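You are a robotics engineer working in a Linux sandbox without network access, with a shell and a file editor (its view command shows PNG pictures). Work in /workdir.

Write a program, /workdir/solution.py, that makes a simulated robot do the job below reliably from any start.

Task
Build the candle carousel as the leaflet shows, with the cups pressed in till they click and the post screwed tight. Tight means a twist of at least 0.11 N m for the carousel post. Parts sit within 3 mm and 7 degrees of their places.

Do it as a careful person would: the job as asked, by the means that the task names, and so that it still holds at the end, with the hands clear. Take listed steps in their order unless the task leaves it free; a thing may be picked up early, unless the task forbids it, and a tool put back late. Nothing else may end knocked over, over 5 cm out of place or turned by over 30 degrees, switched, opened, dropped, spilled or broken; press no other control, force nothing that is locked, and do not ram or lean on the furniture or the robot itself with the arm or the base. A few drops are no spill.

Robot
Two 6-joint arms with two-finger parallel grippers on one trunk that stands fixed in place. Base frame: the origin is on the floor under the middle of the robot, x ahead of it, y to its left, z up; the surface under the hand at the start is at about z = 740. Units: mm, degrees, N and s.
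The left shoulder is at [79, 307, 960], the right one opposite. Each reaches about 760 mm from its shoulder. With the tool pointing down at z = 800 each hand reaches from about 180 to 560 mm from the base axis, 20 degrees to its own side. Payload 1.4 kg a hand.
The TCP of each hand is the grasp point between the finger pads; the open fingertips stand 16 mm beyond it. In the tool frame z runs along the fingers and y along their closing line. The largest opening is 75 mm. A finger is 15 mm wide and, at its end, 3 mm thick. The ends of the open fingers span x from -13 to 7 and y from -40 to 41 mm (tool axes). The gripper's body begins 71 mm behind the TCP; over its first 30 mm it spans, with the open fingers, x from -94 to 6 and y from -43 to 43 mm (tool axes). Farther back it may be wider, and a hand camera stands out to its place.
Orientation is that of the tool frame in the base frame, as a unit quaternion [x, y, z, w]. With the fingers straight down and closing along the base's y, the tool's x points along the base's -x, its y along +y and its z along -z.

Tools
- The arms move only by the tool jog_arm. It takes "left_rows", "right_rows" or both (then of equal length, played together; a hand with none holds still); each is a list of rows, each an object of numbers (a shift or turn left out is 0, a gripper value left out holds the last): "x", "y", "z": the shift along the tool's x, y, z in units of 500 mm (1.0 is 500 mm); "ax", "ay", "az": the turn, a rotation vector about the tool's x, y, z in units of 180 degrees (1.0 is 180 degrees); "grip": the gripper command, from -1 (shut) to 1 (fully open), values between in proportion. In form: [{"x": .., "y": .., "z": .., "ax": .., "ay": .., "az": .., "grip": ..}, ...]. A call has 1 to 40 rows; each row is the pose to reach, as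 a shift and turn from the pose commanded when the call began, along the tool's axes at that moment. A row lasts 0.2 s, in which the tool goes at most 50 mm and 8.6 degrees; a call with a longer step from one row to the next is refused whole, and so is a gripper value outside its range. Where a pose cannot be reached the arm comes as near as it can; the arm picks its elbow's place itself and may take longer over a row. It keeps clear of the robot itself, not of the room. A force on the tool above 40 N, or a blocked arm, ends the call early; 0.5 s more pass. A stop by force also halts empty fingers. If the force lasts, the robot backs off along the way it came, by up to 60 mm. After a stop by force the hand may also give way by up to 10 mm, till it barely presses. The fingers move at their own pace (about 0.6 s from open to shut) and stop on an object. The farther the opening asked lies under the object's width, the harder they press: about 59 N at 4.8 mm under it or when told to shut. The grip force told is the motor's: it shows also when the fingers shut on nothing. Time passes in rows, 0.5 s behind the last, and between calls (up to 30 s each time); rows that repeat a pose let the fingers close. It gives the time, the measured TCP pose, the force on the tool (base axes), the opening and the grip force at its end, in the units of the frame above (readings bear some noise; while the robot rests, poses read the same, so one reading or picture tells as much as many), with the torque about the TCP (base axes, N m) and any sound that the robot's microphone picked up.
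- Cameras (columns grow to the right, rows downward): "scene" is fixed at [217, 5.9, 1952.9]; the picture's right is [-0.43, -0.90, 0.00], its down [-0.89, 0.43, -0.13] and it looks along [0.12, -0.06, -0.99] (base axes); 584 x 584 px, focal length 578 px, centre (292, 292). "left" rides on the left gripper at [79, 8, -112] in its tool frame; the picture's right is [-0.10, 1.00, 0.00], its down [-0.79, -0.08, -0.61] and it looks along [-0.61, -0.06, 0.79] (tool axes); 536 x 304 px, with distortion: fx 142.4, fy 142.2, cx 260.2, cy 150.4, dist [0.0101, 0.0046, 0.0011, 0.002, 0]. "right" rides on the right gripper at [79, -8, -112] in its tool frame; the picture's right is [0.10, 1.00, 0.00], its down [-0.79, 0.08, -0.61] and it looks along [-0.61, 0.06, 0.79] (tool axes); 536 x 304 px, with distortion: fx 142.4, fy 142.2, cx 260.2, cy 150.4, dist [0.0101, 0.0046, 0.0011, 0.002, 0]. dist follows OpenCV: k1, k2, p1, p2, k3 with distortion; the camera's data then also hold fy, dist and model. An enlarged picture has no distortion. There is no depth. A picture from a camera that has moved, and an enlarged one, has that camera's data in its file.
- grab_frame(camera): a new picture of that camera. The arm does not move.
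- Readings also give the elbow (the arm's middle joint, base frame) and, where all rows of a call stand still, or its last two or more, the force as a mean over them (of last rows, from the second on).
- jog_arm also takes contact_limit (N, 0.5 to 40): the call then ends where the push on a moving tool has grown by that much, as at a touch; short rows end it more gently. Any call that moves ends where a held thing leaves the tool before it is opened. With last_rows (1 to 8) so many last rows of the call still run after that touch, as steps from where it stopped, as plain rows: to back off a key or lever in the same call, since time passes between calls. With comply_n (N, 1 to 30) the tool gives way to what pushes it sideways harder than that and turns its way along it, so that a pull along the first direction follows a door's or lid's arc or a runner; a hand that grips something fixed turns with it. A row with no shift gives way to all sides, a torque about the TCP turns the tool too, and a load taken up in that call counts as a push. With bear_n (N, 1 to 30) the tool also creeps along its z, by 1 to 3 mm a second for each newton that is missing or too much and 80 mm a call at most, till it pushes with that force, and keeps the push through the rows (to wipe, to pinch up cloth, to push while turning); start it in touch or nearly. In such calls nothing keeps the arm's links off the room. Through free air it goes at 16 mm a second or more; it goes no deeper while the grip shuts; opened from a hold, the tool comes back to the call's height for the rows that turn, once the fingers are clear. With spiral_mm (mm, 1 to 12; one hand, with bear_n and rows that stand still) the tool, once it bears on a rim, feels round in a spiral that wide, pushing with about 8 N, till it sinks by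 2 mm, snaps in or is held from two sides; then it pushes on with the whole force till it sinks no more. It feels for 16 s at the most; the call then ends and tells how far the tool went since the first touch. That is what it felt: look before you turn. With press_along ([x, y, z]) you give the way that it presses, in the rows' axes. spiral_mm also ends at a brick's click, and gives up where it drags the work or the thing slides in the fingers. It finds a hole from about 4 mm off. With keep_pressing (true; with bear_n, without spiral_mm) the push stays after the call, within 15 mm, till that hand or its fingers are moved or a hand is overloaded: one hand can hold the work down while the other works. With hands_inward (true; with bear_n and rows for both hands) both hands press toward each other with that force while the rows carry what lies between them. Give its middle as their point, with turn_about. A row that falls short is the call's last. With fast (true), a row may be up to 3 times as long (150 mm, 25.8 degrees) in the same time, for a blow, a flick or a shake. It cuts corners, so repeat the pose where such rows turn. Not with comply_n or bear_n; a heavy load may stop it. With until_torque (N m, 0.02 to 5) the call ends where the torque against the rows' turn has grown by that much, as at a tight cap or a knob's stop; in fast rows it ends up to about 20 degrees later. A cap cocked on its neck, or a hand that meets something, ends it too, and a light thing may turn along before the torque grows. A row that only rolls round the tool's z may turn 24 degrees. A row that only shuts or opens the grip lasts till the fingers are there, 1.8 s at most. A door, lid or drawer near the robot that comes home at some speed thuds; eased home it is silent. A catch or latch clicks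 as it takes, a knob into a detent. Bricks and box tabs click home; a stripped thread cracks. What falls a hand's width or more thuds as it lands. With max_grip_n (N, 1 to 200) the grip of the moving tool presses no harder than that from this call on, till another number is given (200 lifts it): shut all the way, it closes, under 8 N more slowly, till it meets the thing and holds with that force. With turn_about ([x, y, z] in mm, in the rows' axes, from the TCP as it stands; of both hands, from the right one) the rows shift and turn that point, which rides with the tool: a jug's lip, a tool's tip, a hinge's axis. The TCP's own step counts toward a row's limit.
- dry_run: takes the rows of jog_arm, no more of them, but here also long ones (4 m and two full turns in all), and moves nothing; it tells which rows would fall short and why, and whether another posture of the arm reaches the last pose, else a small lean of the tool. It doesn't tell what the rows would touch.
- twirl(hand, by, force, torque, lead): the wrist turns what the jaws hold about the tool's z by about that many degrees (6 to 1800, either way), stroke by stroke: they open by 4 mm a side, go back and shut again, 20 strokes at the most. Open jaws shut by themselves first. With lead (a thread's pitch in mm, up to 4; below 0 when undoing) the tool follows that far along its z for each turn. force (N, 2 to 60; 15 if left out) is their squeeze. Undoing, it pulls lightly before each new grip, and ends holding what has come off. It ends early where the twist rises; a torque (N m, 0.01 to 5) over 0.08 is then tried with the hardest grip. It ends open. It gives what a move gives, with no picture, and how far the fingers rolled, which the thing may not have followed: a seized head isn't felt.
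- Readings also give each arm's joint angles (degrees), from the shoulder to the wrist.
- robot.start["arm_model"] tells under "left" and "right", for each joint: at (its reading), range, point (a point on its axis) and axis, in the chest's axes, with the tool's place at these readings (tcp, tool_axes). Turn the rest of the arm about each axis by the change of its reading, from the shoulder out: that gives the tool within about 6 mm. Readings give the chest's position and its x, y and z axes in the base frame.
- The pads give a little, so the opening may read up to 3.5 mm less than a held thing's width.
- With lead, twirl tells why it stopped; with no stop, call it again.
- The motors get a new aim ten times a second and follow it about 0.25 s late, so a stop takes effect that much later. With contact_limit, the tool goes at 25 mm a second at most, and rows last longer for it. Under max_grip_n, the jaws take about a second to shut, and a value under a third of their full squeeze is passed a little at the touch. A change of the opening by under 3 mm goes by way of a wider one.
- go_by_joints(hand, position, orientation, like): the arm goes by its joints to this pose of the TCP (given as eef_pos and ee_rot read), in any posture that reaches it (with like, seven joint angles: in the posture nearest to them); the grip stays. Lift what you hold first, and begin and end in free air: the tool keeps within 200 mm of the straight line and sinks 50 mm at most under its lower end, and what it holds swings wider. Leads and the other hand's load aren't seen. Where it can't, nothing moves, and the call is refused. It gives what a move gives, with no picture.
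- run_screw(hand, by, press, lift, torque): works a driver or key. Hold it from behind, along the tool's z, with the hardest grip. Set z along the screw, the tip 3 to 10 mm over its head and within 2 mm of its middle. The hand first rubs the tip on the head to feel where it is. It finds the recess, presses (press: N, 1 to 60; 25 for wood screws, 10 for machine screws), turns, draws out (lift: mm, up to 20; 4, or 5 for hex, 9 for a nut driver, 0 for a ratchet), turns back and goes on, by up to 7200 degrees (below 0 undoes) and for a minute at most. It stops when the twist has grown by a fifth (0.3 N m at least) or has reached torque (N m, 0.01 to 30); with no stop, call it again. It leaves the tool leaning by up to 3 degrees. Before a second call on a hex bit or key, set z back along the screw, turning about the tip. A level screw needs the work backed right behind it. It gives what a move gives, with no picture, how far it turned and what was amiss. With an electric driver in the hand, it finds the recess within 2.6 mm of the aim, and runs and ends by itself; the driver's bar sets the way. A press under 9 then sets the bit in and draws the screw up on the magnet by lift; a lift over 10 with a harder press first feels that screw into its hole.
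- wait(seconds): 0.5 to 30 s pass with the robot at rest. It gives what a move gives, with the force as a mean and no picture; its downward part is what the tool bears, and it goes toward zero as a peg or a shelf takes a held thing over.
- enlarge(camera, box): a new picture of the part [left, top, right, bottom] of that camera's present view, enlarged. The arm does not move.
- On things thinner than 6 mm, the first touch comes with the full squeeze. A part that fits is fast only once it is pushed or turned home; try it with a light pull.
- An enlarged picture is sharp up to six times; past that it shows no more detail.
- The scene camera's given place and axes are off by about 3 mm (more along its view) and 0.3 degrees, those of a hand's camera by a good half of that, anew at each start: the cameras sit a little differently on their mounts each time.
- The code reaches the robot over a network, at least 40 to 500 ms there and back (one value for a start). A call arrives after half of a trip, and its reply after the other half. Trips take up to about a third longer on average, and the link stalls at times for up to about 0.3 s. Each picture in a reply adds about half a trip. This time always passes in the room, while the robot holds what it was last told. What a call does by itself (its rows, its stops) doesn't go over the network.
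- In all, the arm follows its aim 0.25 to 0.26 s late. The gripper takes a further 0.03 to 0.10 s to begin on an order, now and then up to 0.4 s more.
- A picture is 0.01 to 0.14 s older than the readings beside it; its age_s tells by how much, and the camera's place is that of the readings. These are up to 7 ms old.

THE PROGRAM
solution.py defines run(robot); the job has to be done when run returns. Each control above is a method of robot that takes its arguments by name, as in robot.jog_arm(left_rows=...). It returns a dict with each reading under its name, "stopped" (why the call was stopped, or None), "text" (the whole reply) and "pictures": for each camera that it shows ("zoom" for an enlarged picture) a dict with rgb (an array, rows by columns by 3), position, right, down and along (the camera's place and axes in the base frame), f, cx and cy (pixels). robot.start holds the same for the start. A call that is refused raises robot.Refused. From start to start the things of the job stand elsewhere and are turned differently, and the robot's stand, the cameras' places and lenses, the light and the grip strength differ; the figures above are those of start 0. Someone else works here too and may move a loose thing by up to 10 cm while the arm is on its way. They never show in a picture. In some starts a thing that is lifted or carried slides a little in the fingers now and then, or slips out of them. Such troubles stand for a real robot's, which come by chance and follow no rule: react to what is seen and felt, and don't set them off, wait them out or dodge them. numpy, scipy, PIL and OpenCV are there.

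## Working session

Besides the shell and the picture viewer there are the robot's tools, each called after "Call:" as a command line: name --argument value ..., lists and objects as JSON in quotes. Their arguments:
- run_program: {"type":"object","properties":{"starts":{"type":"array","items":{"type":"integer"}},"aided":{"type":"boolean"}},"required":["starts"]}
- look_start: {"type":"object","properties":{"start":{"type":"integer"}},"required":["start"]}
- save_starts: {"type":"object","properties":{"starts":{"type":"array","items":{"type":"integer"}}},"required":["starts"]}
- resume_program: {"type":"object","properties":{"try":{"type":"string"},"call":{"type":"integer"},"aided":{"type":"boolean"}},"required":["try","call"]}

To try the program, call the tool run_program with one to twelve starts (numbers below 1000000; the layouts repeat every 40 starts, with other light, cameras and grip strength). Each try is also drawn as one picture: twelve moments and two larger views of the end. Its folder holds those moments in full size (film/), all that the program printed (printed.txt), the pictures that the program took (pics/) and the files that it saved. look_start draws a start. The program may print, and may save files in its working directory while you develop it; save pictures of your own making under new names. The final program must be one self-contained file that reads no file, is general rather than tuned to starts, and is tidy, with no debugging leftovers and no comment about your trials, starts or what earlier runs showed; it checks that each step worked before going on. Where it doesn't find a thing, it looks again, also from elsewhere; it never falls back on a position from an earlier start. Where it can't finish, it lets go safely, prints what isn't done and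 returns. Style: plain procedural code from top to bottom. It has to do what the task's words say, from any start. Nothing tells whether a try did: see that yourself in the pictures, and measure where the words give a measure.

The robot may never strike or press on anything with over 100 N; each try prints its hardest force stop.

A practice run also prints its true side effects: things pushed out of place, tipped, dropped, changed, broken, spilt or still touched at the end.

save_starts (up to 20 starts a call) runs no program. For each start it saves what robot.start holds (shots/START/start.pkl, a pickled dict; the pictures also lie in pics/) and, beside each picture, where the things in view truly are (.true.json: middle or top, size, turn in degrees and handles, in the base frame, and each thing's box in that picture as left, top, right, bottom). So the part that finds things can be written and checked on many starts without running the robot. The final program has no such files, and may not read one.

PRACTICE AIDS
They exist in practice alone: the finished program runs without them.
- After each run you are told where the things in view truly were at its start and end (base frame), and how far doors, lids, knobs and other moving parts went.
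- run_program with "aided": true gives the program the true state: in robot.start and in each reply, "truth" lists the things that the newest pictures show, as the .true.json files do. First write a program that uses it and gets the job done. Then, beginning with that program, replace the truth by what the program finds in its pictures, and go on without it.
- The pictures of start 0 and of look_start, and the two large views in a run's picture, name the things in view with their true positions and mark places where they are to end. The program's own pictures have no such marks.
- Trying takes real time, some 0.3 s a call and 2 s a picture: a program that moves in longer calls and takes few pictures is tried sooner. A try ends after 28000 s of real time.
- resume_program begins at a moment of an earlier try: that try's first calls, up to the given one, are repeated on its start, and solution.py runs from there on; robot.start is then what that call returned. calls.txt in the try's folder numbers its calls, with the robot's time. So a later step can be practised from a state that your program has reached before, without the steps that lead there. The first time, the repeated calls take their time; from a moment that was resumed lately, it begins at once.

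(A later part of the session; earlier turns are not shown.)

```bash
cd /workdir; cat src/1_geometry.py src/2_models.py src/4_arm.py
```

```text
"""Build the candle carousel: post, four cups, four candles, hub and six vanes.

Poses are 4x4 matrices in the base frame; units are mm, degrees and N.
"""
import cv2
import numpy as np
from numpy.linalg import inv, norm
from scipy.optimize import least_squares
from scipy.sparse.csgraph import dijkstra
from scipy.spatial import ConvexHull
from scipy.spatial.transform import Rotation

TABLE = 740.0
HANDS = ("left", "right")
SIDE = {"left": 1.0, "right": -1.0}
X, Y, Z = 0, 1, 2

state = {}      # the robot, its last readings and what is known about each arm
things = []     # everything found on the table
dice = np.random.default_rng(0)


class Trouble(Exception):
    """A step did not work out."""


# ---------------------------------------------------------------- geometry

def shift(x=0.0, y=0.0, z=0.0):
    xyz = np.stack(np.broadcast_arrays(x, y, z), -1)
    pose = np.tile(np.eye(4), xyz.shape[:-1] + (1, 1))
    pose[..., :3, 3] = xyz
    return pose


def turn(axis, degrees):
    angle = np.radians(degrees)
    i, j = (axis + 1) % 3, (axis + 2) % 3
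    pose = np.tile(np.eye(4), np.shape(angle) + (1, 1))
    pose[..., i, i] = pose[..., j, j] = np.cos(angle)
    pose[..., j, i] = np.sin(angle)
    pose[..., i, j] = -np.sin(angle)
    return pose


def pose_of(rotation, position):
    pose = shift(*position)
    pose[:3, :3] = rotation
    return pose


def put(pose, points):
    """The points of a frame, seen from the frame in which its pose is given."""
    return np.asarray(points) @ np.swapaxes(pose[..., :3, :3], -1, -2) + pose[..., None, :3, 3]


def as_step(pose):
    """A pose as shift and rotation vector."""
    return np.r_[pose[:3, 3], Rotation.from_matrix(pose[:3, :3]).as_rotvec(degrees=True)]


def from_step(step):
    return pose_of(Rotation.from_rotvec(step[3:], degrees=True).as_matrix(), step[:3])


def yaw_of(pose):
    return np.degrees(np.arctan2(pose[..., 1, 0], pose[..., 0, 0]))


def tilt_of(pose):
    return np.degrees(np.arccos(np.clip(pose[..., 2, 2], -1, 1)))


def wrap(degrees, period=360.0):
    return (degrees + period / 2) % period - period / 2


def grid(*axes):
    """All combinations of the given values, as one flat array for each."""
    return [a.ravel() for a in np.meshgrid(*axes, indexing="ij")]


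# ---------------------------------------------------------------- kinematics

JOINT_LOW = np.array([-148.0, -88, 2, -88, 2, -118])
JOINT_HIGH = np.array([173.0, 118, 175, 88, 178, 118])
UPPER_ARM, FOREARM, ELBOW_OFFSET, WRIST = 264.0, 245.0, 60.0, 74.0
FLANGE = shift(166.3, 0, -44) @ turn(Y, 90)


def arm_root(hand):
    return shift(60, 300 * SIDE[hand], 960) @ shift(*state[hand]["root"])


def links(hand, joints):
    """The frames of upper arm, forearm, wrist and tool."""
    s = SIDE[hand]
    q = np.moveaxis(np.asarray(joints, float), -1, 0)
    upper = arm_root(hand) @ turn(Z, -s * q[0]) @ shift(20) @ turn(Y, q[1])
    fore = upper @ shift(z=UPPER_ARM) @ turn(Y, q[2] - 90)
    wrist = fore @ shift(FOREARM, 0, ELBOW_OFFSET) @ turn(Y, q[3])
    tool = wrist @ shift(WRIST) @ turn(Z, s * (q[4] - 90)) @ turn(X, -s * q[5]) @ FLANGE
    return upper, fore, wrist, tool


def pointing(azimuth, lean):
    """The tool turned this way about the vertical, its fingers leaning forward from straight down."""
    return turn(Z, azimuth) @ turn(Y, 180 - lean)


def tool_at(hand, joints):
    return links(hand, joints)[3]


def joints_for(hand, tool):
    """Joint angles for tool poses; NaN where the arm is too short."""
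    s = SIDE[hand]
    centre = inv(arm_root(hand)) @ tool @ inv(FLANGE)
    bearing = np.degrees(np.arctan2(centre[..., 1, 3], centre[..., 0, 3]))
    m = turn(Z, -bearing) @ centre
    pitch = np.arctan2(-m[..., 2, 0], m[..., 0, 0])
    out = m[..., 0, 3] - 20 - WRIST * np.cos(pitch)
    up = m[..., 2, 3] + WRIST * np.sin(pitch)
    fore = np.hypot(FOREARM, ELBOW_OFFSET)
    cosine = (out ** 2 + up ** 2 - UPPER_ARM ** 2 - fore ** 2) / (2 * UPPER_ARM * fore)
    bend = np.arccos(np.where(abs(cosine) < 1, cosine, np.nan))
    shoulder = np.arctan2(out, up) - np.arctan2(fore * np.sin(bend), UPPER_ARM + fore * np.cos(bend))
    elbow = bend + np.arctan2(ELBOW_OFFSET, FOREARM)
    swing = np.arcsin(np.clip(m[..., 1, 0], -1, 1))
    roll = np.arctan2(-m[..., 1, 2], m[..., 1, 1])
    return np.degrees(np.stack([-s * np.radians(bearing), shoulder, elbow, pitch - shoulder - elbow + np.pi / 2,
                                np.pi / 2 + s * swing, -s * roll], -1))


# ---------------------------------------------------------------- shapes of the things

def ring(radius, z=0.0, count=24):
    angle = np.arange(count) * 2 * np.pi / count
    return np.c_[radius * np.cos(angle), radius * np.sin(angle), np.full(count, z)]


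def lathe(*profile, count=24):
    return np.vstack([ring(radius, z, count) for radius, z in profile])


def oblong(half_x, half_y, z=0.0):
    return np.array([[half_x, half_y, z], [-half_x, half_y, z], [-half_x, -half_y, z], [half_x, -half_y, z]], float)


def slab(xs, ys, zs):
    return np.column_stack(grid(xs, ys, zs)).astype(float)


def make_model(solids, holes=(), step=1.2):
    """A shape of convex solids (corners, colour) and holes in the first one, with points sampled along all edges.

    A hole is its outline on top and, if it is chamfered, the outline below the chamfer.
    """
    edges, planes = [], []
    for number, (corners, _) in enumerate(solids):
        hull = ConvexHull(corners)
        planes.append(np.unique(hull.equations.round(5), axis=0))
        for face, (vertices, neighbours) in enumerate(zip(hull.simplices, hull.neighbors)):
            for k, other in enumerate(neighbours):
                first, second = hull.equations[[face, other], :3]
                if other > face and first @ second < 0.99999:
                    edges.append(np.r_[corners[np.delete(vertices, k)].ravel(), first, second, number])
    for hole in holes:
        for outline in hole:
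            for start, end, top in zip(outline, np.roll(outline, -1, 0), hole[0]):
                facing = np.array([0, 0, 1.0]) if np.all(start == top) else np.cross(top - start, end - start)
                edges.append(np.r_[start, end, np.tile(facing / norm(facing), 2), -1])
    edges = np.array(edges)
    length = norm(edges[:, 3:6] - edges[:, :3], axis=1)
    count = np.maximum(1, np.round(length / step)).astype(int)
    where = np.concatenate([(np.arange(n) + 0.5) / n for n in count])[:, None]
    each = np.repeat(edges, count, 0)
    span = each[:, 3:6] - each[:, :3]
    corners = np.vstack([solid[0] for solid in solids])
    middle = (corners.min(0) + corners.max(0)) / 2
    return dict(solids=solids, holes=holes, planes=planes, corners=corners, middle=middle,
                radius=norm(corners - middle, axis=1).max(), point=each[:, :3] + where * span,
                along=span / norm(span, axis=1, keepdims=True), first=each[:, 6:9], second=each[:, 9:12],
                solid=each[:, 12].astype(int), length=np.repeat(length / count, count))


def vane_solids():
    """Block, peg and pitched blade; the origin is under the block, x runs along the blade."""
    block = np.vstack([oblong(7.35, 5.35, z) for z in (0, 18)]
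                      + [oblong(a, b, z) for z in (0.65, 17.35) for a, b in ((8, 5.35), (7.35, 6))])
    peg = np.vstack([oblong(6, 3.5), oblong(6, 3.5, -10.5), oblong(4.8, 2.3, -12)])
    arc = np.radians([0, 22, 44, 66, 88, 105])
    half = np.vstack([[8, 5.2], np.c_[60 + 12 * np.cos(arc), 6.4 + 12 * np.sin(arc)]])
    blade = [(x, side * y, z) for x, y in half for side in (-1, 1) for z in (-1.2, 1.2)]
    return [(block, "wood"), (peg, "wood"), (put(BLADE, blade), "white")]


def finger_solids(opening):
    """The two fingers in the tool frame, each as a tip and a root."""
    tip = slab((-6, 4.7), (0.25, 2.5), [16]), slab((-8, 6.3), (0.25, 3), [14])
    middle = slab((-29, 6.3), (0.7, 7.4), [-12])
    root = slab((-75, 6.2), (2.3, 26), [-55])
    return [(np.vstack(part) * [1, side, 1] + [0, side * opening / 2, 0], "dark")
            for part in ((*tip, middle), (middle, root)) for side in (-1, 1)]


def holes_at(seats, *outlines):
    return [[put(seat, outline) for outline in outlines] for seat in seats]


def moved(solids, pose):
    return [(put(pose, corners), colour) for corners, colour in solids]


BLADE = shift(z=11) @ turn(X, 35)
BASE_HEIGHT = 20.0
CUP_HOLES = turn(Z, 90.0 * np.arange(4)) @ shift(62.2)
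SOCKETS = turn(Z, 60.0 * np.arange(6)) @ shift(32)
DROOP = shift(0.7, 0, 0.3) @ turn(Y, 5)      # how a vane hangs in its socket
RACKED_CANDLES = shift(40.0 * np.arange(4) - 90, 0, 8)
RACKED_POST = shift(85, 0, 8)

CANDLE = [(lathe((6.25, 0), (6.25, 65), (1.5, 74)), "red")]
POST = [(lathe((10, 14.5), (10, 159), (8, 161)), "wood"), (lathe((12.3, 0), (13, 0.7), (13, 12.5), (11, 14.5)), "brass"),
        (lathe((3, 161), (3, 193), (2, 194), count=12), "steel")]
CANDLE_RACK = [(slab((-114.6, 114.6), (-29.8, 29.8), (0, 27.6)), "wood")]
RACK_HOLES = holes_at(RACKED_CANDLES, ring(8.1, 19.6)) + holes_at([RACKED_POST], ring(14.8, 19.6))
MODELS = {
    "base": make_model([(lathe((90, -BASE_HEIGHT), (90, -0.7), (89.3, 0), count=96), "brown"),
                        (lathe((3.7, 0), (3.7, 11.5), (3, 12.3), count=16), "steel")],
                       holes_at(CUP_HOLES, ring(9.45), ring(8.28, -1.3)), 2.0),
    "post": make_model(POST, step=2.5),
    "cup": make_model([(lathe((10.41, 0), (10.41, 15.45), (9.9, 15.95), count=36), "brass"),
                       (lathe((17.9, 0), (17.9, -0.8), (10.3, -6), count=48), "brass"),
                       (lathe((7.9, -6), (7.9, -11), (7, -12)), "brass")], [[ring(8.23, 15.95), ring(6.77, 14.1)]]),
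    "candle": make_model(CANDLE),
    "hub": make_model([(lathe((44, -17), (44, 0), count=48), "brown"), (lathe((11, 0), (11, 24), (8, 27)), "brown")],
                      holes_at(SOCKETS, oblong(7.45, 4.95), oblong(6.2, 3.65, -1.3))),
    "vane": make_model(vane_solids()),
    "candle rack": make_model(CANDLE_RACK, RACK_HOLES, 3),
    "full rack": make_model(CANDLE_RACK + moved(POST, RACKED_POST)
                            + [solid for seat in RACKED_CANDLES for solid in moved(CANDLE, seat)], RACK_HOLES, 3),
    "vane rack": make_model([(slab((-149.6, 149.6), (-19.8, 19.8), (0, 25.6)), "wood")],
                            holes_at(shift(50.0 * np.arange(6) - 125, 0, 25.6), oblong(4.2, 6.6)), 3),
    "leaflet": make_model([(np.vstack([slab((0, 300), (-215, 215), [0]), slab((150, 160), (-215, 215), [265])]),
                            "white")], step=8),
}


def add_thing(kind, pose, on=None):
    """A thing is done when it sits in its seat, and fast when it is screwed or clicked in."""
    things.append(dict(kind=kind, pose=pose, on=on, seat=None, done=False, fast=False, unsure=False,
                       moves=0, failures=0, views=[]))
    return things[-1]


def all_of(kind):
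    return [thing for thing in things if thing["kind"] == kind]


def with_riders(thing):
    """A thing and all that it carries."""
    return [thing] + [rider for other in things if other["on"] is thing for rider in with_riders(other)]


def relocate(thing, pose):
    change = pose @ inv(thing["pose"])
    for rider in with_riders(thing):
        rider["pose"] = change @ rider["pose"]


def root_of(thing):
    return root_of(thing["on"]) if thing["on"] else thing


def middle_of(thing):
    return put(thing["pose"], [MODELS[thing["kind"]]["middle"]])[0]


def others(*left_out):
    return [thing for thing in things if not any(thing is one for one in left_out)]


def apart_from(thing):
    return others(*with_riders(thing)) if thing else things


# ---------------------------------------------------------------- moving an arm

FRICTION = np.array([0.13, 0.25, 0.2, 0.2, 0.17, 0.2])      # how far each joint stays behind its command
STIFFNESS = np.array([80.0, 80, 80, 11, 10, 10])            # N m per radian
ARM_FLEX = 0.2                                              # mm per N that the readings do not show
FULL_OPENING = 75.0


def call(control, **arguments):
    state["reading"] = getattr(state["robot"], control)(**arguments)
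    state["clicks"] += any(sound in state["reading"]["text"].partition("heard:")[2] for sound in ("snap", "click"))
    return state["reading"]


def joints_of(hand):
    return np.delete(state["reading"][hand + "_joint angles"], 2) + state[hand]["offsets"]


def tool_of(hand):
    return tool_at(hand, joints_of(hand))


def opening_of(hand):
    return state["reading"][hand + "_grip_width"]


def row_of(pose):
    step = as_step(pose)
    return dict(zip(("x", "y", "z", "ax", "ay", "az"), map(float, np.r_[step[:3] / 500, step[3:] / 180])))


def subdivide(hand, path, millimetres, degrees):
    """Cut a path of joint angles into steps in which the tool goes no farther than this."""
    fine = [np.asarray(path[0])]
    for start, end in zip(path, path[1:]):
        tools = tool_at(hand, np.linspace(start, end, 9))
        steps = inv(tools[:-1]) @ tools[1:]
        angles = Rotation.from_matrix(steps[:, :3, :3]).magnitude()
        count = 8 * max(norm(steps[:, :3, 3], axis=1).max() / millimetres, np.degrees(angles.max()) / degrees)
        fine += list(np.linspace(start, end, int(count) + 2)[1:])
    return np.array(fine)


def give(hand, joints, force):
    """How far the soft joints must be sent beyond a posture, to press straight down with the fingertips."""
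    nudged = tool_at(hand, joints[..., None, :] + np.vstack([np.zeros(6), np.eye(6) * 0.01]))
    heights = put(nudged, [(0, 0, 10)])[..., 0, 2] / 1000
    return np.degrees(force * (heights[..., :1] - heights[..., 1:]) / np.radians(0.01) / STIFFNESS)


def aim_of(hand):
    """The posture that the next move starts from: in free air the measured one, in touch the one last aimed at."""
    return joints_of(hand) if state[hand]["force"] is None else state[hand]["aim"]


def follow(hand, path, pace=35.0, force=None, **options):
    """Drive through these joint angles, making up for the joints' friction; in touch, press down with a force."""
    arm = state[hand]
    path = subdivide(hand, [aim_of(hand), *path], pace, min(6.5, pace))
    pushes = give(hand, path, force or 0.0)
    ramp = int(np.ceil(abs((force or 0.0) - (arm["force"] or 0.0)) / 2))
    pushes = np.vstack([np.linspace(arm["push"], pushes[0], ramp + 1), pushes[1:]])
    path = np.vstack([np.tile(path[0], (ramp, 1)), path])
    for first in range(0, len(path) - 1, 36):
        origin = inv(tool_at(hand, path[first] - arm["offsets"] + arm["slack"] + arm["push"]))
        rows = []
        for k in range(first + 1, min(first + 37, len(path))):
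            slack = np.clip(arm["slack"] + 3 * (path[k] - path[k - 1]), -FRICTION, FRICTION)
            rows.append(row_of(origin @ tool_at(hand, path[k] - arm["offsets"] + slack + pushes[k])))
            arm.update(aim=path[k], slack=slack, push=pushes[k], force=force)
        if call("jog_arm", **{hand + "_rows": rows + rows[-1:]}, **options)["stopped"]:
            arm.update(slack=np.zeros(6), push=np.zeros(6), force=None)
            return state["reading"]["stopped"]
    return None


def line_to(hand, goal):
    """The joint angles along a straight move of the tool."""
    start = tool_at(hand, aim_of(hand))
    step = as_step(inv(start) @ goal)
    count = int(max(norm(step[:3]) / 8, norm(step[3:]) / 4)) + 1
    path = joints_for(hand, np.array([start @ from_step(step * (k + 1) / count) for k in range(count)]))
    if not np.all(joint_room(hand, path) > 0):
        raise Trouble("out of the arm's reach")
    return path


def drive(hand, path, pace, force=None):
    stopped = follow(hand, path, pace, force)
    if stopped:
        raise Trouble(f"the {hand} arm was stopped: {stopped}")


def move(hand, goal, pace=12.0, force=None):
    drive(hand, line_to(hand, goal), pace, force)


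def settle(hand, goal, within, blocked=6.0):
    """Move straight, then correct by the readings; if the hand stays far behind, something is in its way."""
    for _ in range(3):
        move(hand, goal)
        miss = norm((tool_of(hand) - goal)[:3, 3] * [1, 1, 0.6])
        if miss > blocked:
            state[hand]["force"] = 0.0
            relax(hand)
            raise Trouble(f"something is in the way of the {hand} hand")
        if miss < within:
            return


def relax(hand):
    """Take the push off the hand, leaving it where it has got to."""
    if state[hand]["force"] is not None:
        follow(hand, [joints_of(hand)], 12.0)


def set_fingers(hand, opening, squeeze=200):
    grip = float(np.clip(2 * opening / FULL_OPENING - 1, -1, 1))
    call("jog_arm", **{hand + "_rows": [dict(grip=grip)]}, max_grip_n=squeeze)
    return opening_of(hand)


# ---------------------------------------------------------------- keeping clear

SHELF = make_model([(slab((-80, 170), (-430, 430), (812, 877)), "dark"),
                    (lathe((45, 877), (45, 1500), count=12), "dark")]
                   + [(lathe((58, 877), (58, 1015), count=12) + [60, y, 0], "dark") for y in (-300, 300)], step=30)
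FOREARM_BALLS = np.array([(0, 0, 0, 48)] + [(x, 0, ELBOW_OFFSET, 42) for x in (20, 70, 120, 170, 210)], float)
WRIST_BALLS = np.array([(0, -22, 0, 44), (0, 22, 0, 44), (25, 0, 55, 46), (WRIST, 0, 55, 40), (WRIST, 0, 0, 40)]
                       + [(WRIST + x, y, 80, 22) for x, y, _ in ring(19, count=6)], float)
BODY_BALLS = np.array([(x, y, -80, 16) for x in (-72, -44, -16) for y in (-33, -11, 11, 33)]
                      + [(x, y, z, 7.5) for x in (-88, -1) for y in np.linspace(-39, 39, 8) for z in (-64, -78)]
                      + [(-78, y, -100, 16) for y in (-10, 10)] + [(-44, 0, z, 33) for z in (-110, -138)], float)


def finger_balls(opening):
    """Balls (x, y, z, radius) that fill the fingers, in the tool frame."""
    balls = []
    for z in (14.8, 12.5, 10, 7, 4, 0, -4, -9, -15, -22, -30, -40, -50, -60):
        back = np.interp(z, (-57, -45, -12, 14, 16), (-90, -64, -30, -8, -6))
        inner, outer = np.interp(z, (-60, -12, 14), (2.3, 0.7, 0.25)), np.interp(z, (-60, -12, 15), (27, 7.4, 2.7))
        radius = (outer - inner) / 2
        for x in np.linspace(back + radius, 6.3 - radius, 2 + int((6.3 - back - 2 * radius) / max(4, 1.7 * radius))):
            balls += [(x, side * (opening / 2 + inner + radius), z, radius) for side in (-1, 1)]
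    return np.array(balls)


def hand_balls(hand, opening):
    """The whole hand, thickened the more the farther from the fingertips."""
    camera = state[hand]["mount"][:3, 3]
    stalk = [(x, camera[1], -122, 6) for x in range(-5, 70, 12)] + [(*camera + [7, 0, -10], 18)]
    balls = np.vstack([finger_balls(opening), BODY_BALLS, stalk])
    balls[:, 3] += np.interp(norm(balls[:, :3] - [0, 0, 14], axis=1), (0, 60, 160), (0, 1.8, 10))
    return balls


def part_balls(kind, in_hand):
    points = MODELS[kind]["point"]
    points = put(in_hand, points[np.unique(np.round(points / 5), axis=0, return_index=True)[1]])
    return np.c_[points, np.ones(len(points))]


def arm_balls(hand, joints, carried):
    """Centres and radii of the balls that fill forearm, wrist and what the wrist carries."""
    _, fore, wrist, tool = links(hand, joints)
    groups = (fore, FOREARM_BALLS), (wrist, WRIST_BALLS), (tool, carried)
    return (np.concatenate([put(frame, balls[:, :3]) for frame, balls in groups], -2),
            np.concatenate([balls[:, 3] for _, balls in groups]))


def model_gaps(centres, radii, obstacles, far=25.0):
    """For each set of balls, its gap to the nearest of the obstacles (model, pose)."""
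    gaps = np.full(len(centres), far)
    reach = radii[:, None] + far
    low, high = (centres - reach).min(1), (centres + reach).max(1)
    for model, pose in obstacles:
        for (corners, _), planes in zip(model["solids"], model["planes"]):
            corners = put(pose, corners)
            sets = np.flatnonzero(np.all((high > corners.min(0)) & (low < corners.max(0)), 1))
            near = np.all(abs(centres[sets] - (corners.min(0) + corners.max(0)) / 2)
                          < np.ptp(corners, axis=0) / 2 + reach, 2)
            row, ball = np.nonzero(near)
            if len(row):
                points = put(inv(pose), centres[sets[row], ball])
                np.minimum.at(gaps, sets[row], np.max(points @ planes[:, :3].T + planes[:, 3], 1) - radii[ball])
    return gaps


def placed(some_things):
    return [(MODELS[thing["kind"]], thing["pose"]) for thing in some_things]


def other_hand(hand):
    return HANDS[1 - HANDS.index(hand)]


def parked(hand):
    return joints_for(hand, shift(300, 390 * SIDE[hand], 1060) @ pointing(20 * SIDE[hand], 20))


def gaps_at(hand, joints, carried, around, other_joints=None):
    """For each posture, the arm's gap to things, wall and robot, and its height over the table."""
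    centres, radii = arm_balls(hand, joints, carried)
    heights = np.min(centres[..., 2] - radii, 1) - state["floor"]
    gaps = model_gaps(centres, radii, placed(around) + [(SHELF, np.eye(4))])
    gaps = np.minimum(gaps, state["wall"] - np.max(centres[..., 1] + radii, 1))
    centres, radii = centres[:, radii > 14], radii[radii > 14]
    other = other_hand(hand)
    other_joints = parked(other) if other_joints is None else other_joints
    other_centres, other_radii = arm_balls(other, other_joints, hand_balls(other, FULL_OPENING))
    for centre, radius in zip(other_centres[other_radii > 14], other_radii[other_radii > 14]):
        gaps = np.minimum(gaps, np.min(norm(centres - centre, axis=2) - radii, 1) - radius - 30)
    own = put(inv(links(hand, joints)[0]), centres[:, len(FOREARM_BALLS):])
    own[..., 2] -= np.clip(own[..., 2], 0, UPPER_ARM)
    gaps = np.minimum(gaps, np.min(norm(own, axis=2) - radii[len(FOREARM_BALLS):], 1) - 45)
    return np.c_[gaps, heights]


def carried_by(hand):
    arm = state[hand]
    load = [part_balls(rider["kind"], arm["in hand"] @ inv(arm["load"]["pose"]) @ rider["pose"])
            for rider in (with_riders(arm["load"]) if arm["load"] else [])]
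    return np.vstack([hand_balls(hand, opening_of(hand))] + load)


def joint_room(hand, joints):
    """How many degrees a posture is from the nearest joint limit or the stretched elbow."""
    told = joints - state[hand]["offsets"]
    room = np.minimum(told - JOINT_LOW, JOINT_HIGH - told)
    room[..., 2] = np.minimum(room[..., 2], told[..., 2] - 33)
    return np.nan_to_num(room.min(-1), nan=-1.0)


def route(hand, goal):
    """A path of joint angles through free air to the goal posture."""
    start, carried, around = joints_of(hand), carried_by(hand), apart_from(state[hand]["load"])
    ends, other_joints = np.array([start, goal]), joints_of(other_hand(hand))
    end_tools, end_gaps = tool_at(hand, ends), gaps_at(hand, ends, carried, around, other_joints)

    def clear(joints):
        """Wide gaps are asked for, except close to an end that is tight itself."""
        away = norm(tool_at(hand, joints)[:, None, :3, 3] - end_tools[:, :3, 3], axis=2)
        wanted = np.min(end_gaps - 1.5 + np.maximum(away[..., None] - 12, 0) * [0.12, 0.4], 1)
        return np.all(gaps_at(hand, joints, carried, around, other_joints) >= np.minimum(wanted, [16, 60]), 1)

    if clear(subdivide(hand, ends, 8, 3)).all():
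        return [goal]
    rises = shift(z=np.array([25.0, 60, 110, 170, 240]))[:, None] @ end_tools
    backs = end_tools @ shift(z=-np.array([30.0, 70, 130]))[:, None]
    nodes = np.vstack([joints_for(hand, rises).reshape(-1, 6), joints_for(hand, backs).reshape(-1, 6)])
    for count, scatter in ((40, 10), (120, 18), (300, 28)):
        between = start + dice.uniform(-0.1, 1.1, (count, 1)) * (goal - start)
        nodes = np.vstack([nodes, between + dice.normal([0, -scatter, -scatter / 2, 0, 0, 0], scatter, (count, 6))])
        nodes = nodes[joint_room(hand, nodes) > 3]
        nodes = nodes[clear(nodes)]
        points = np.vstack([ends, nodes])
        lengths = norm((points[:, None] - points) * [1, 1, 0.8, 0.5, 0.5, 0.4], axis=2) + 5
        checked = set()
        while len(checked) < 2 * count:
            before = dijkstra(lengths, indices=0, return_predecessors=True)[1]
            if before[1] < 0:
                break
            chain = [1]
            while chain[0] != 0:
                chain.insert(0, before[chain[0]])
            for edge in zip(chain, chain[1:]):
                if edge not in checked:
                    checked.add(edge)
                    if not clear(subdivide(hand, points[list(edge)], 8, 3)).all():
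                        lengths[edge] = lengths[edge[::-1]] = np.inf
                        break
            else:
                return list(points[chain[1:]])
    raise Trouble(f"no free way for the {hand} arm")


def travel(hand, goal):
    """Take the arm through free air to the goal posture."""
    drive(hand, route(hand, goal), 35.0 if state[hand]["load"] is None else 25.0)


def park(hand):
    if norm(joints_of(hand) - parked(hand)) > 12:
        travel(hand, parked(hand))
```

```bash
cd /workdir; cat src/3_vision.py
```

```text
# ---------------------------------------------------------------- pictures

# Log red/green, log blue/green and log brightness, each against the table's.
COLOURS = {"table": (0.0, 0.0, -0.1), "dark": (0.19, -0.2, -0.6), "white": (0.21, -0.27, 0.35),
           "wood": (0.34, -0.5, 0.3), "brown": (0.44, -0.44, -0.15), "brass": (0.43, -1.05, -0.1),
           "red": (1.05, -0.12, -0.3)}
GREY = np.array([0.18, -0.19])
GRIPPER_BODY = [slab((-94, 6), (-62, 62), (-101, -55)), lathe((32, -160), (32, -101)) - [44, 0, 0]]


def colour_shares(camera, rgb):
    """For each pixel, how likely it is to show each of the colours."""
    log = np.log(cv2.GaussianBlur(rgb.astype(np.float32), (0, 0), 0.8) + 6)
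    tone = np.dstack([log[..., 0] - log[..., 1], log[..., 2] - log[..., 1], log.mean(2)])
    blue = tone[..., 1] - tone[..., 0] > 0.22
    if blue.mean() > 0.1 or ("table tone", camera) not in state:
        state["table tone", camera] = np.median(tone[blue], 0)
    tone -= state["table tone", camera]
    likelihood = {"steel": 0.0}
    for colour, (red, blue, light) in COLOURS.items():
        way = np.array([red, blue]) - GREY
        strength = norm(way)
        way /= strength
        spread = 0.03 + 0.2 * strength, 0.025 + 0.06 * strength, 0.45
        a, b = tone[..., 0] - red, tone[..., 1] - blue
        distance = ((a * way[0] + b * way[1]) / spread[0]) ** 2 + ((b * way[0] - a * way[1]) / spread[1]) ** 2
        distance += ((tone[..., 2] - light) / spread[2]) ** 2
        likelihood[colour] = (1 + distance / 8) ** -5.5 / np.prod(spread)
    total = sum(likelihood.values())
    shares = {colour: (value / total).astype(np.float32) for colour, value in likelihood.items()}
    shares["steel"] = shares["dark"] + shares["white"]
    return shares


def camera_pose(raw):
    axes = Rotation.from_matrix(np.column_stack([raw["right"], raw["down"], raw["along"]]))
    return pose_of(axes.as_matrix(), raw["position"])


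def project(picture, points):
    seen = put(inv(picture["eye"]), points)
    return seen[..., :2] / np.maximum(seen[..., 2:], 5.0) * picture["f"] + picture["centre"]


def on_level(picture, pixel, height):
    """Where the ray through a pixel meets a level plane."""
    ray = picture["eye"][:3, :3] @ np.r_[(pixel - picture["centre"]) / picture["f"], 1]
    return picture["eye"][:3, 3] + ray * (height - picture["eye"][2, 3]) / min(ray[2], -0.02)


def pixel_size(picture, point):
    return max(put(inv(picture["eye"]), [point])[0, 2], 20.0) / picture["f"]


def fill(canvas, pixels, value):
    outline = cv2.convexHull(np.round(np.clip(pixels - 0.5, -4000, 4000) * 8).astype(np.int32))
    cv2.fillConvexPoly(canvas, outline, value, cv2.LINE_8, 3)


def develop(camera, raw):
    """Prepare an enlarged picture: the camera's true pose, the colours and what the hand hides."""
    picture = dict(eye=camera_pose(raw), f=raw["f"], centre=np.array([raw["cx"], raw["cy"]]), fingers=[],
                   shares=colour_shares(camera, raw["rgb"]), hidden=np.zeros(raw["rgb"].shape[:2], np.uint8),
                   lab=cv2.GaussianBlur(cv2.cvtColor(raw["rgb"].astype(np.float32) / 255, cv2.COLOR_RGB2Lab),
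                                        (0, 0), 0.8))
    if camera in HANDS:
        arm = state[camera]
        picture["joints"] = joints_for(camera, shift(*arm["root"]) @ picture["eye"] @ inv(arm["told mount"]))
        picture["tool"] = tool_at(camera, picture["joints"] + arm["offsets"])
        picture["eye"] = picture["tool"] @ arm["mount"]
        for corners in [solid[0] for solid in finger_solids(opening_of(camera))] + GRIPPER_BODY:
            corners = put(picture["tool"], corners)
            picture["fingers"].append(ConvexHull(corners).equations)
            fill(picture["hidden"], project(picture, corners), 1)
    shelf = SHELF["point"][SHELF["solid"] == 0]
    shelf = shelf[put(inv(picture["eye"]), shelf)[:, 2] > 20]
    if len(shelf):
        fill(picture["hidden"], project(picture, shelf), 1)
    return picture


def snap(camera, points, margin=8.0):
    """An enlarged picture that takes in the given points."""
    native = state["robot"].start["pictures"][camera]
    eye = tool_of(camera) @ state[camera]["mount"] if camera in HANDS else camera_pose(native)
    view = dict(eye=eye, f=native["f"], centre=np.array([native["cx"], native["cy"]]))
    size = np.array(native["rgb"].shape[1::-1], float)
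    pixels = np.clip(project(view, points), 0, size)
    half = np.ptp(pixels, axis=0) / 2 + margin / pixel_size(view, np.mean(points, 0))
    half = size / 2 * np.clip(np.max(2 * half / size), 1 / 6, 0.8)
    middle = np.clip((pixels.min(0) + pixels.max(0)) / 2, half, size - half)
    box = [round(float(value), 1) for value in (*(middle - half), *(middle + half))]
    return develop(camera, state["robot"].enlarge(camera=camera, box=box)["pictures"]["zoom"])


# ---------------------------------------------------------------- fitting a model to the edges in a picture

def behind(planes, eye, points, grow):
    """Which points a convex solid, grown a little, hides from the eye."""
    height = points @ planes[:, :3].T + planes[:, 3] - grow
    rate = (eye - points) @ planes[:, :3].T
    cross = -height / np.where(abs(rate) < 1e-9, 1e-9, rate)
    return np.min(np.where(rate >= 0, cross, 1), 1) > np.max(np.where(rate < 0, cross, 0), 1) + 1e-4


def visible_edges(model, pose, picture, around):
    """The model's edge points that the picture shows, which of them are outline, and the outline's share in view."""
    eye = picture["eye"][:3, 3]
    own_eye = put(inv(pose), [eye])[0]
    front = [np.sum((own_eye - model["point"]) * model[face], 1) > 0 for face in ("first", "second")]
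    outline = front[0] != front[1]
    crease = (np.sum(model["first"] * model["second"], 1) < 0.8) | (model["solid"] < 0)
    index = np.flatnonzero(outline | front[0] & crease)
    for number, planes in enumerate(model["planes"]):
        own = np.maximum(model["solid"][index], 0) == number
        index = index[own | ~behind(planes, own_eye, model["point"][index], -0.05)]
    whole = outline[index].sum()
    pixels = project(picture, put(pose, model["point"][index]))
    index = index[np.all((pixels > 3) & (pixels < np.array(picture["hidden"].shape[::-1]) - 3), 1)]
    for planes in picture["fingers"]:
        index = index[~behind(planes, eye, put(pose, model["point"][index]), 1.0)]
    ray = put(pose, [model["middle"]])[0] - eye
    for thing in around:
        other, way = MODELS[thing["kind"]], middle_of(thing) - eye
        if norm(way - ray * np.clip(way @ ray / (ray @ ray), 0, 1)) < other["radius"] + model["radius"]:
            into = inv(thing["pose"])
            for planes in other["planes"]:
                index = index[~behind(planes, put(into, [eye])[0], put(into @ pose, model["point"][index]), 0.5)]
    return index, outline[index], outline[index].sum() / max(whole, 1)


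def find_edges(model, pose, picture, index, outline, reach):
    """Look across each edge point for the picture's edge: how far off it lies (mm), and how clear it is."""
    points = put(pose, model["point"][index])
    sight = points - picture["eye"][:3, 3]
    across = np.cross(model["along"][index] @ pose[:3, :3].T, sight)
    across /= norm(across, axis=1, keepdims=True) + 1e-9
    outward = (model["first"] + model["second"])[index] @ pose[:3, :3].T
    across *= np.where(np.sum(across * outward, 1) < 0, -1, 1)[:, None]
    pixels = project(picture, points)
    normal = project(picture, points + model["along"][index] @ pose[:3, :3].T * 0.01) - pixels
    normal = normal[:, ::-1] * [1, -1] / (norm(normal, axis=1, keepdims=True) + 1e-12)
    per_mm = np.sum((project(picture, points + across * 0.01) - pixels) * normal, 1) * 100
    normal *= np.sign(per_mm)[:, None]
    steps = np.arange(-np.ceil(reach) - 2, np.ceil(reach) + 2.1, 0.5)
    lines = (pixels[:, None] + normal[:, None] * steps[:, None] - 0.5).astype(np.float32)

    def sample(image):
        return cv2.remap(image, lines, None, cv2.INTER_LINEAR, borderMode=cv2.BORDER_REPLICATE)

    lab = sample(picture["lab"])
    slope = norm(lab[:, 2:] - lab[:, :-2], axis=2)
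    before, here, after = slope[:, 2:-4], slope[:, 3:-3], slope[:, 4:-2]
    clear = np.minimum(here / 6, 1) * (here >= before) * (here >= after)
    colours = np.array([colour for _, colour in model["solids"]])[model["solid"][index]]
    for colour in set(colours):
        own, rows = sample(picture["shares"][colour]), outline & (colours == colour)
        clear[rows] *= np.minimum((0.2 + own[rows, :-8]) * (1.4 - own[rows, 8:]), 1)
    hole = model["solid"][index] < 0
    inward = np.sum(across * (model["along"][index] @ turn(Z, 90)[:3, :3].T @ pose[:3, :3].T), 1)
    darker = (lab[:, :-8, 0] - lab[:, 8:, 0]) * np.sign(inward)[:, None]
    clear[hole] *= np.clip(darker[hole] / 8, 0, 1)
    best = np.argmax(clear * np.exp(-(steps[4:-4] / reach) ** 2), 1)
    before, here, after, clear = (a[np.arange(len(best)), best] for a in (before, here, after, clear))
    offset = steps[4:-4][best] + np.clip(0.25 * (before - after) / np.minimum(before - 2 * here + after, -1e-6), -1, 1)
    return points, across, offset / np.maximum(abs(per_mm), 1e-6), clear


def fit(model, guess, picture, spread, reach, around=(), axes=None, prior=None):
    """Move a model onto its edges in the picture, from up to reach mm off; gives its pose and a quality of 0 to 1.

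    The spread tells how far it may shift along and turn about the given axes, away from the prior pose.
    """
    prior = guess if prior is None else prior
    middle = put(guess, [model["middle"]])[0]
    axes = shift(*middle) if axes is None else axes
    pixel = pixel_size(picture, middle)
    lever = np.eye(6)
    lever[:3, 3:] = np.radians(np.cross(axes[:3, 3] - guess[:3, 3], np.eye(3)))
    to_axes = np.kron(np.eye(2), axes[:3, :3].T) @ lever / np.array(spread, float)[:, None]
    firm = to_axes.T @ to_axes
    pose, quality = guess, 0.0
    for search in np.r_[np.geomspace(max(reach / pixel, 2.5), 2.5, 6), 2.0, 2.0]:
        index, outline, share = visible_edges(model, pose, picture, around)
        if outline.sum() < 8:
            return pose, 0.0
        points, across, offset, clear = find_edges(model, pose, picture, index, outline, search)
        jacobian = np.c_[across, np.radians(np.cross(points - pose[:3, 3], across))]
        back = np.r_[prior[:3, 3] - pose[:3, 3], as_step(prior @ inv(pose))[3:]]
        noise = np.hypot(0.15, 0.2 * search * pixel)
        trust = clear * model["length"][index] / 4 * np.where(outline | (model["solid"][index] < 0), 1, 0.3)
        step = np.zeros(6)
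        for width in (3, 2, 1.5, 1.5):
            weight = trust / noise ** 2 / (1 + ((offset - jacobian @ step) / (width * noise)) ** 2) ** 2
            step = np.linalg.solve(jacobian.T @ (jacobian * weight[:, None]) + firm,
                                   jacobian.T @ (weight * offset) + firm @ back)
        pose = pose_of(from_step(step)[:3, :3] @ pose[:3, :3], pose[:3, 3] + step[:3])
        hit = np.minimum(clear * 3, 1) * (abs(offset - jacobian @ step) < max(0.9 * pixel, 0.45))
        counted = model["length"][index] * (outline | (model["solid"][index] < 0))
        quality = hit @ counted / counted.sum() * min(1.0, share / 0.25)
    return pose, quality


# ---------------------------------------------------------------- searching a picture for a shape

def match(model, poses, picture, reach, around=()):
    """Slide each of the poses level by up to reach mm, to where its colours fit best; best poses first."""
    middles = put(poses, [model["middle"]])[:, 0]
    pixel = pixel_size(picture, middles.mean(0))
    shrink = max(1.0, model["radius"] / pixel / 28)
    corners = project(picture, put(poses, model["corners"])) / shrink
    border = int(np.ceil(reach / pixel / shrink))
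    low = np.floor(corners.min((0, 1))) - 3
    size = (np.ceil(corners.max((0, 1))) + 3 - low).astype(int)
    if size.max() > 400:
        return []
    warp = np.c_[np.eye(2) / shrink, border - low + 0.5 / shrink - 0.5]
    hidden = picture["hidden"].copy()
    colours = sorted({colour for _, colour in model["solids"]})
    for thing in around:
        for points, colour in MODELS[thing["kind"]]["solids"]:
            if colour in colours and thing["kind"] != "leaflet":
                fill(hidden, project(picture, put(thing["pose"], points)), 1)

    def window(image):
        image = cv2.GaussianBlur(image * (1 - hidden), (0, 0), 0.4 * shrink)
        return cv2.warpAffine(image, warp, tuple(size + 2 * border))

    shares = picture["shares"]
    own = sum(shares[colour] for colour in colours if colour != "steel")
    gains = [window(shares[colour] - 0.3 - 0.7 * shares["table"]) for colour in colours] + [window(-0.7 * own)]
    gains += [window(0.3 - own)] if len(model["holes"]) else []
    ends = np.cumsum([len(points) for points, _ in model["solids"]])[:-1]
    found = []
    for pose, middle, pixels in zip(poses, middles, corners - low):
        labels = np.zeros(size[::-1], np.uint8)
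        depths = [norm(put(pose, points).mean(0) - picture["eye"][:3, 3]) for points, _ in model["solids"]]
        pieces = np.split(pixels, ends)
        for k in np.argsort(depths)[::-1]:
            fill(labels, pieces[k], 1 + colours.index(model["solids"][k][1]))
        labels[(cv2.dilate(labels, np.ones((5, 5))) > 0) & (labels == 0)] = len(colours) + 1
        if pose[:3, 2] @ (picture["eye"][:3, 3] - middle) > 0:
            for hole in model["holes"]:
                fill(labels, project(picture, put(pose, hole[-1])) / shrink - low, len(colours) + 2)
        score = sum(cv2.matchTemplate(gain, (labels == 1 + k).astype(np.float32), cv2.TM_CCORR)
                    for k, gain in enumerate(gains))
        _, best, _, place = cv2.minMaxLoc(score)
        pixel_found = project(picture, [middle])[0] + (np.array(place) - border) * shrink
        found.append((best, shift(*(on_level(picture, pixel_found, middle[2]) - middle)) @ pose))
    return [pose for _, pose in sorted(found, key=lambda entry: -entry[0])]


def patches(picture, colour, height, least_area):
    """The patches of one colour on the table that no known thing explains, as pixel count and place."""
    hidden = picture["hidden"].copy()
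    for thing in things:
        for points, _ in MODELS[thing["kind"]]["solids"]:
            fill(hidden, project(picture, put(thing["pose"], points)), 1)
    mask = (picture["shares"][colour] > 0.5) & (cv2.dilate(hidden, np.ones((5, 5))) == 0)
    mask = cv2.morphologyEx(mask.astype(np.uint8), cv2.MORPH_OPEN, np.ones((3, 3)))
    _, _, stats, centres = cv2.connectedComponentsWithStats(mask)
    found = []
    for pixels, centre in zip(stats[1:, cv2.CC_STAT_AREA], centres[1:]):
        place = on_level(picture, centre + 0.5, TABLE + height)
        on_table = np.all((place[:2] > state["table"][0]) & (place[:2] < state["table"][1]))
        if on_table and pixels * pixel_size(picture, place) ** 2 > least_area:
            found.append((pixels, place))
    return found
```

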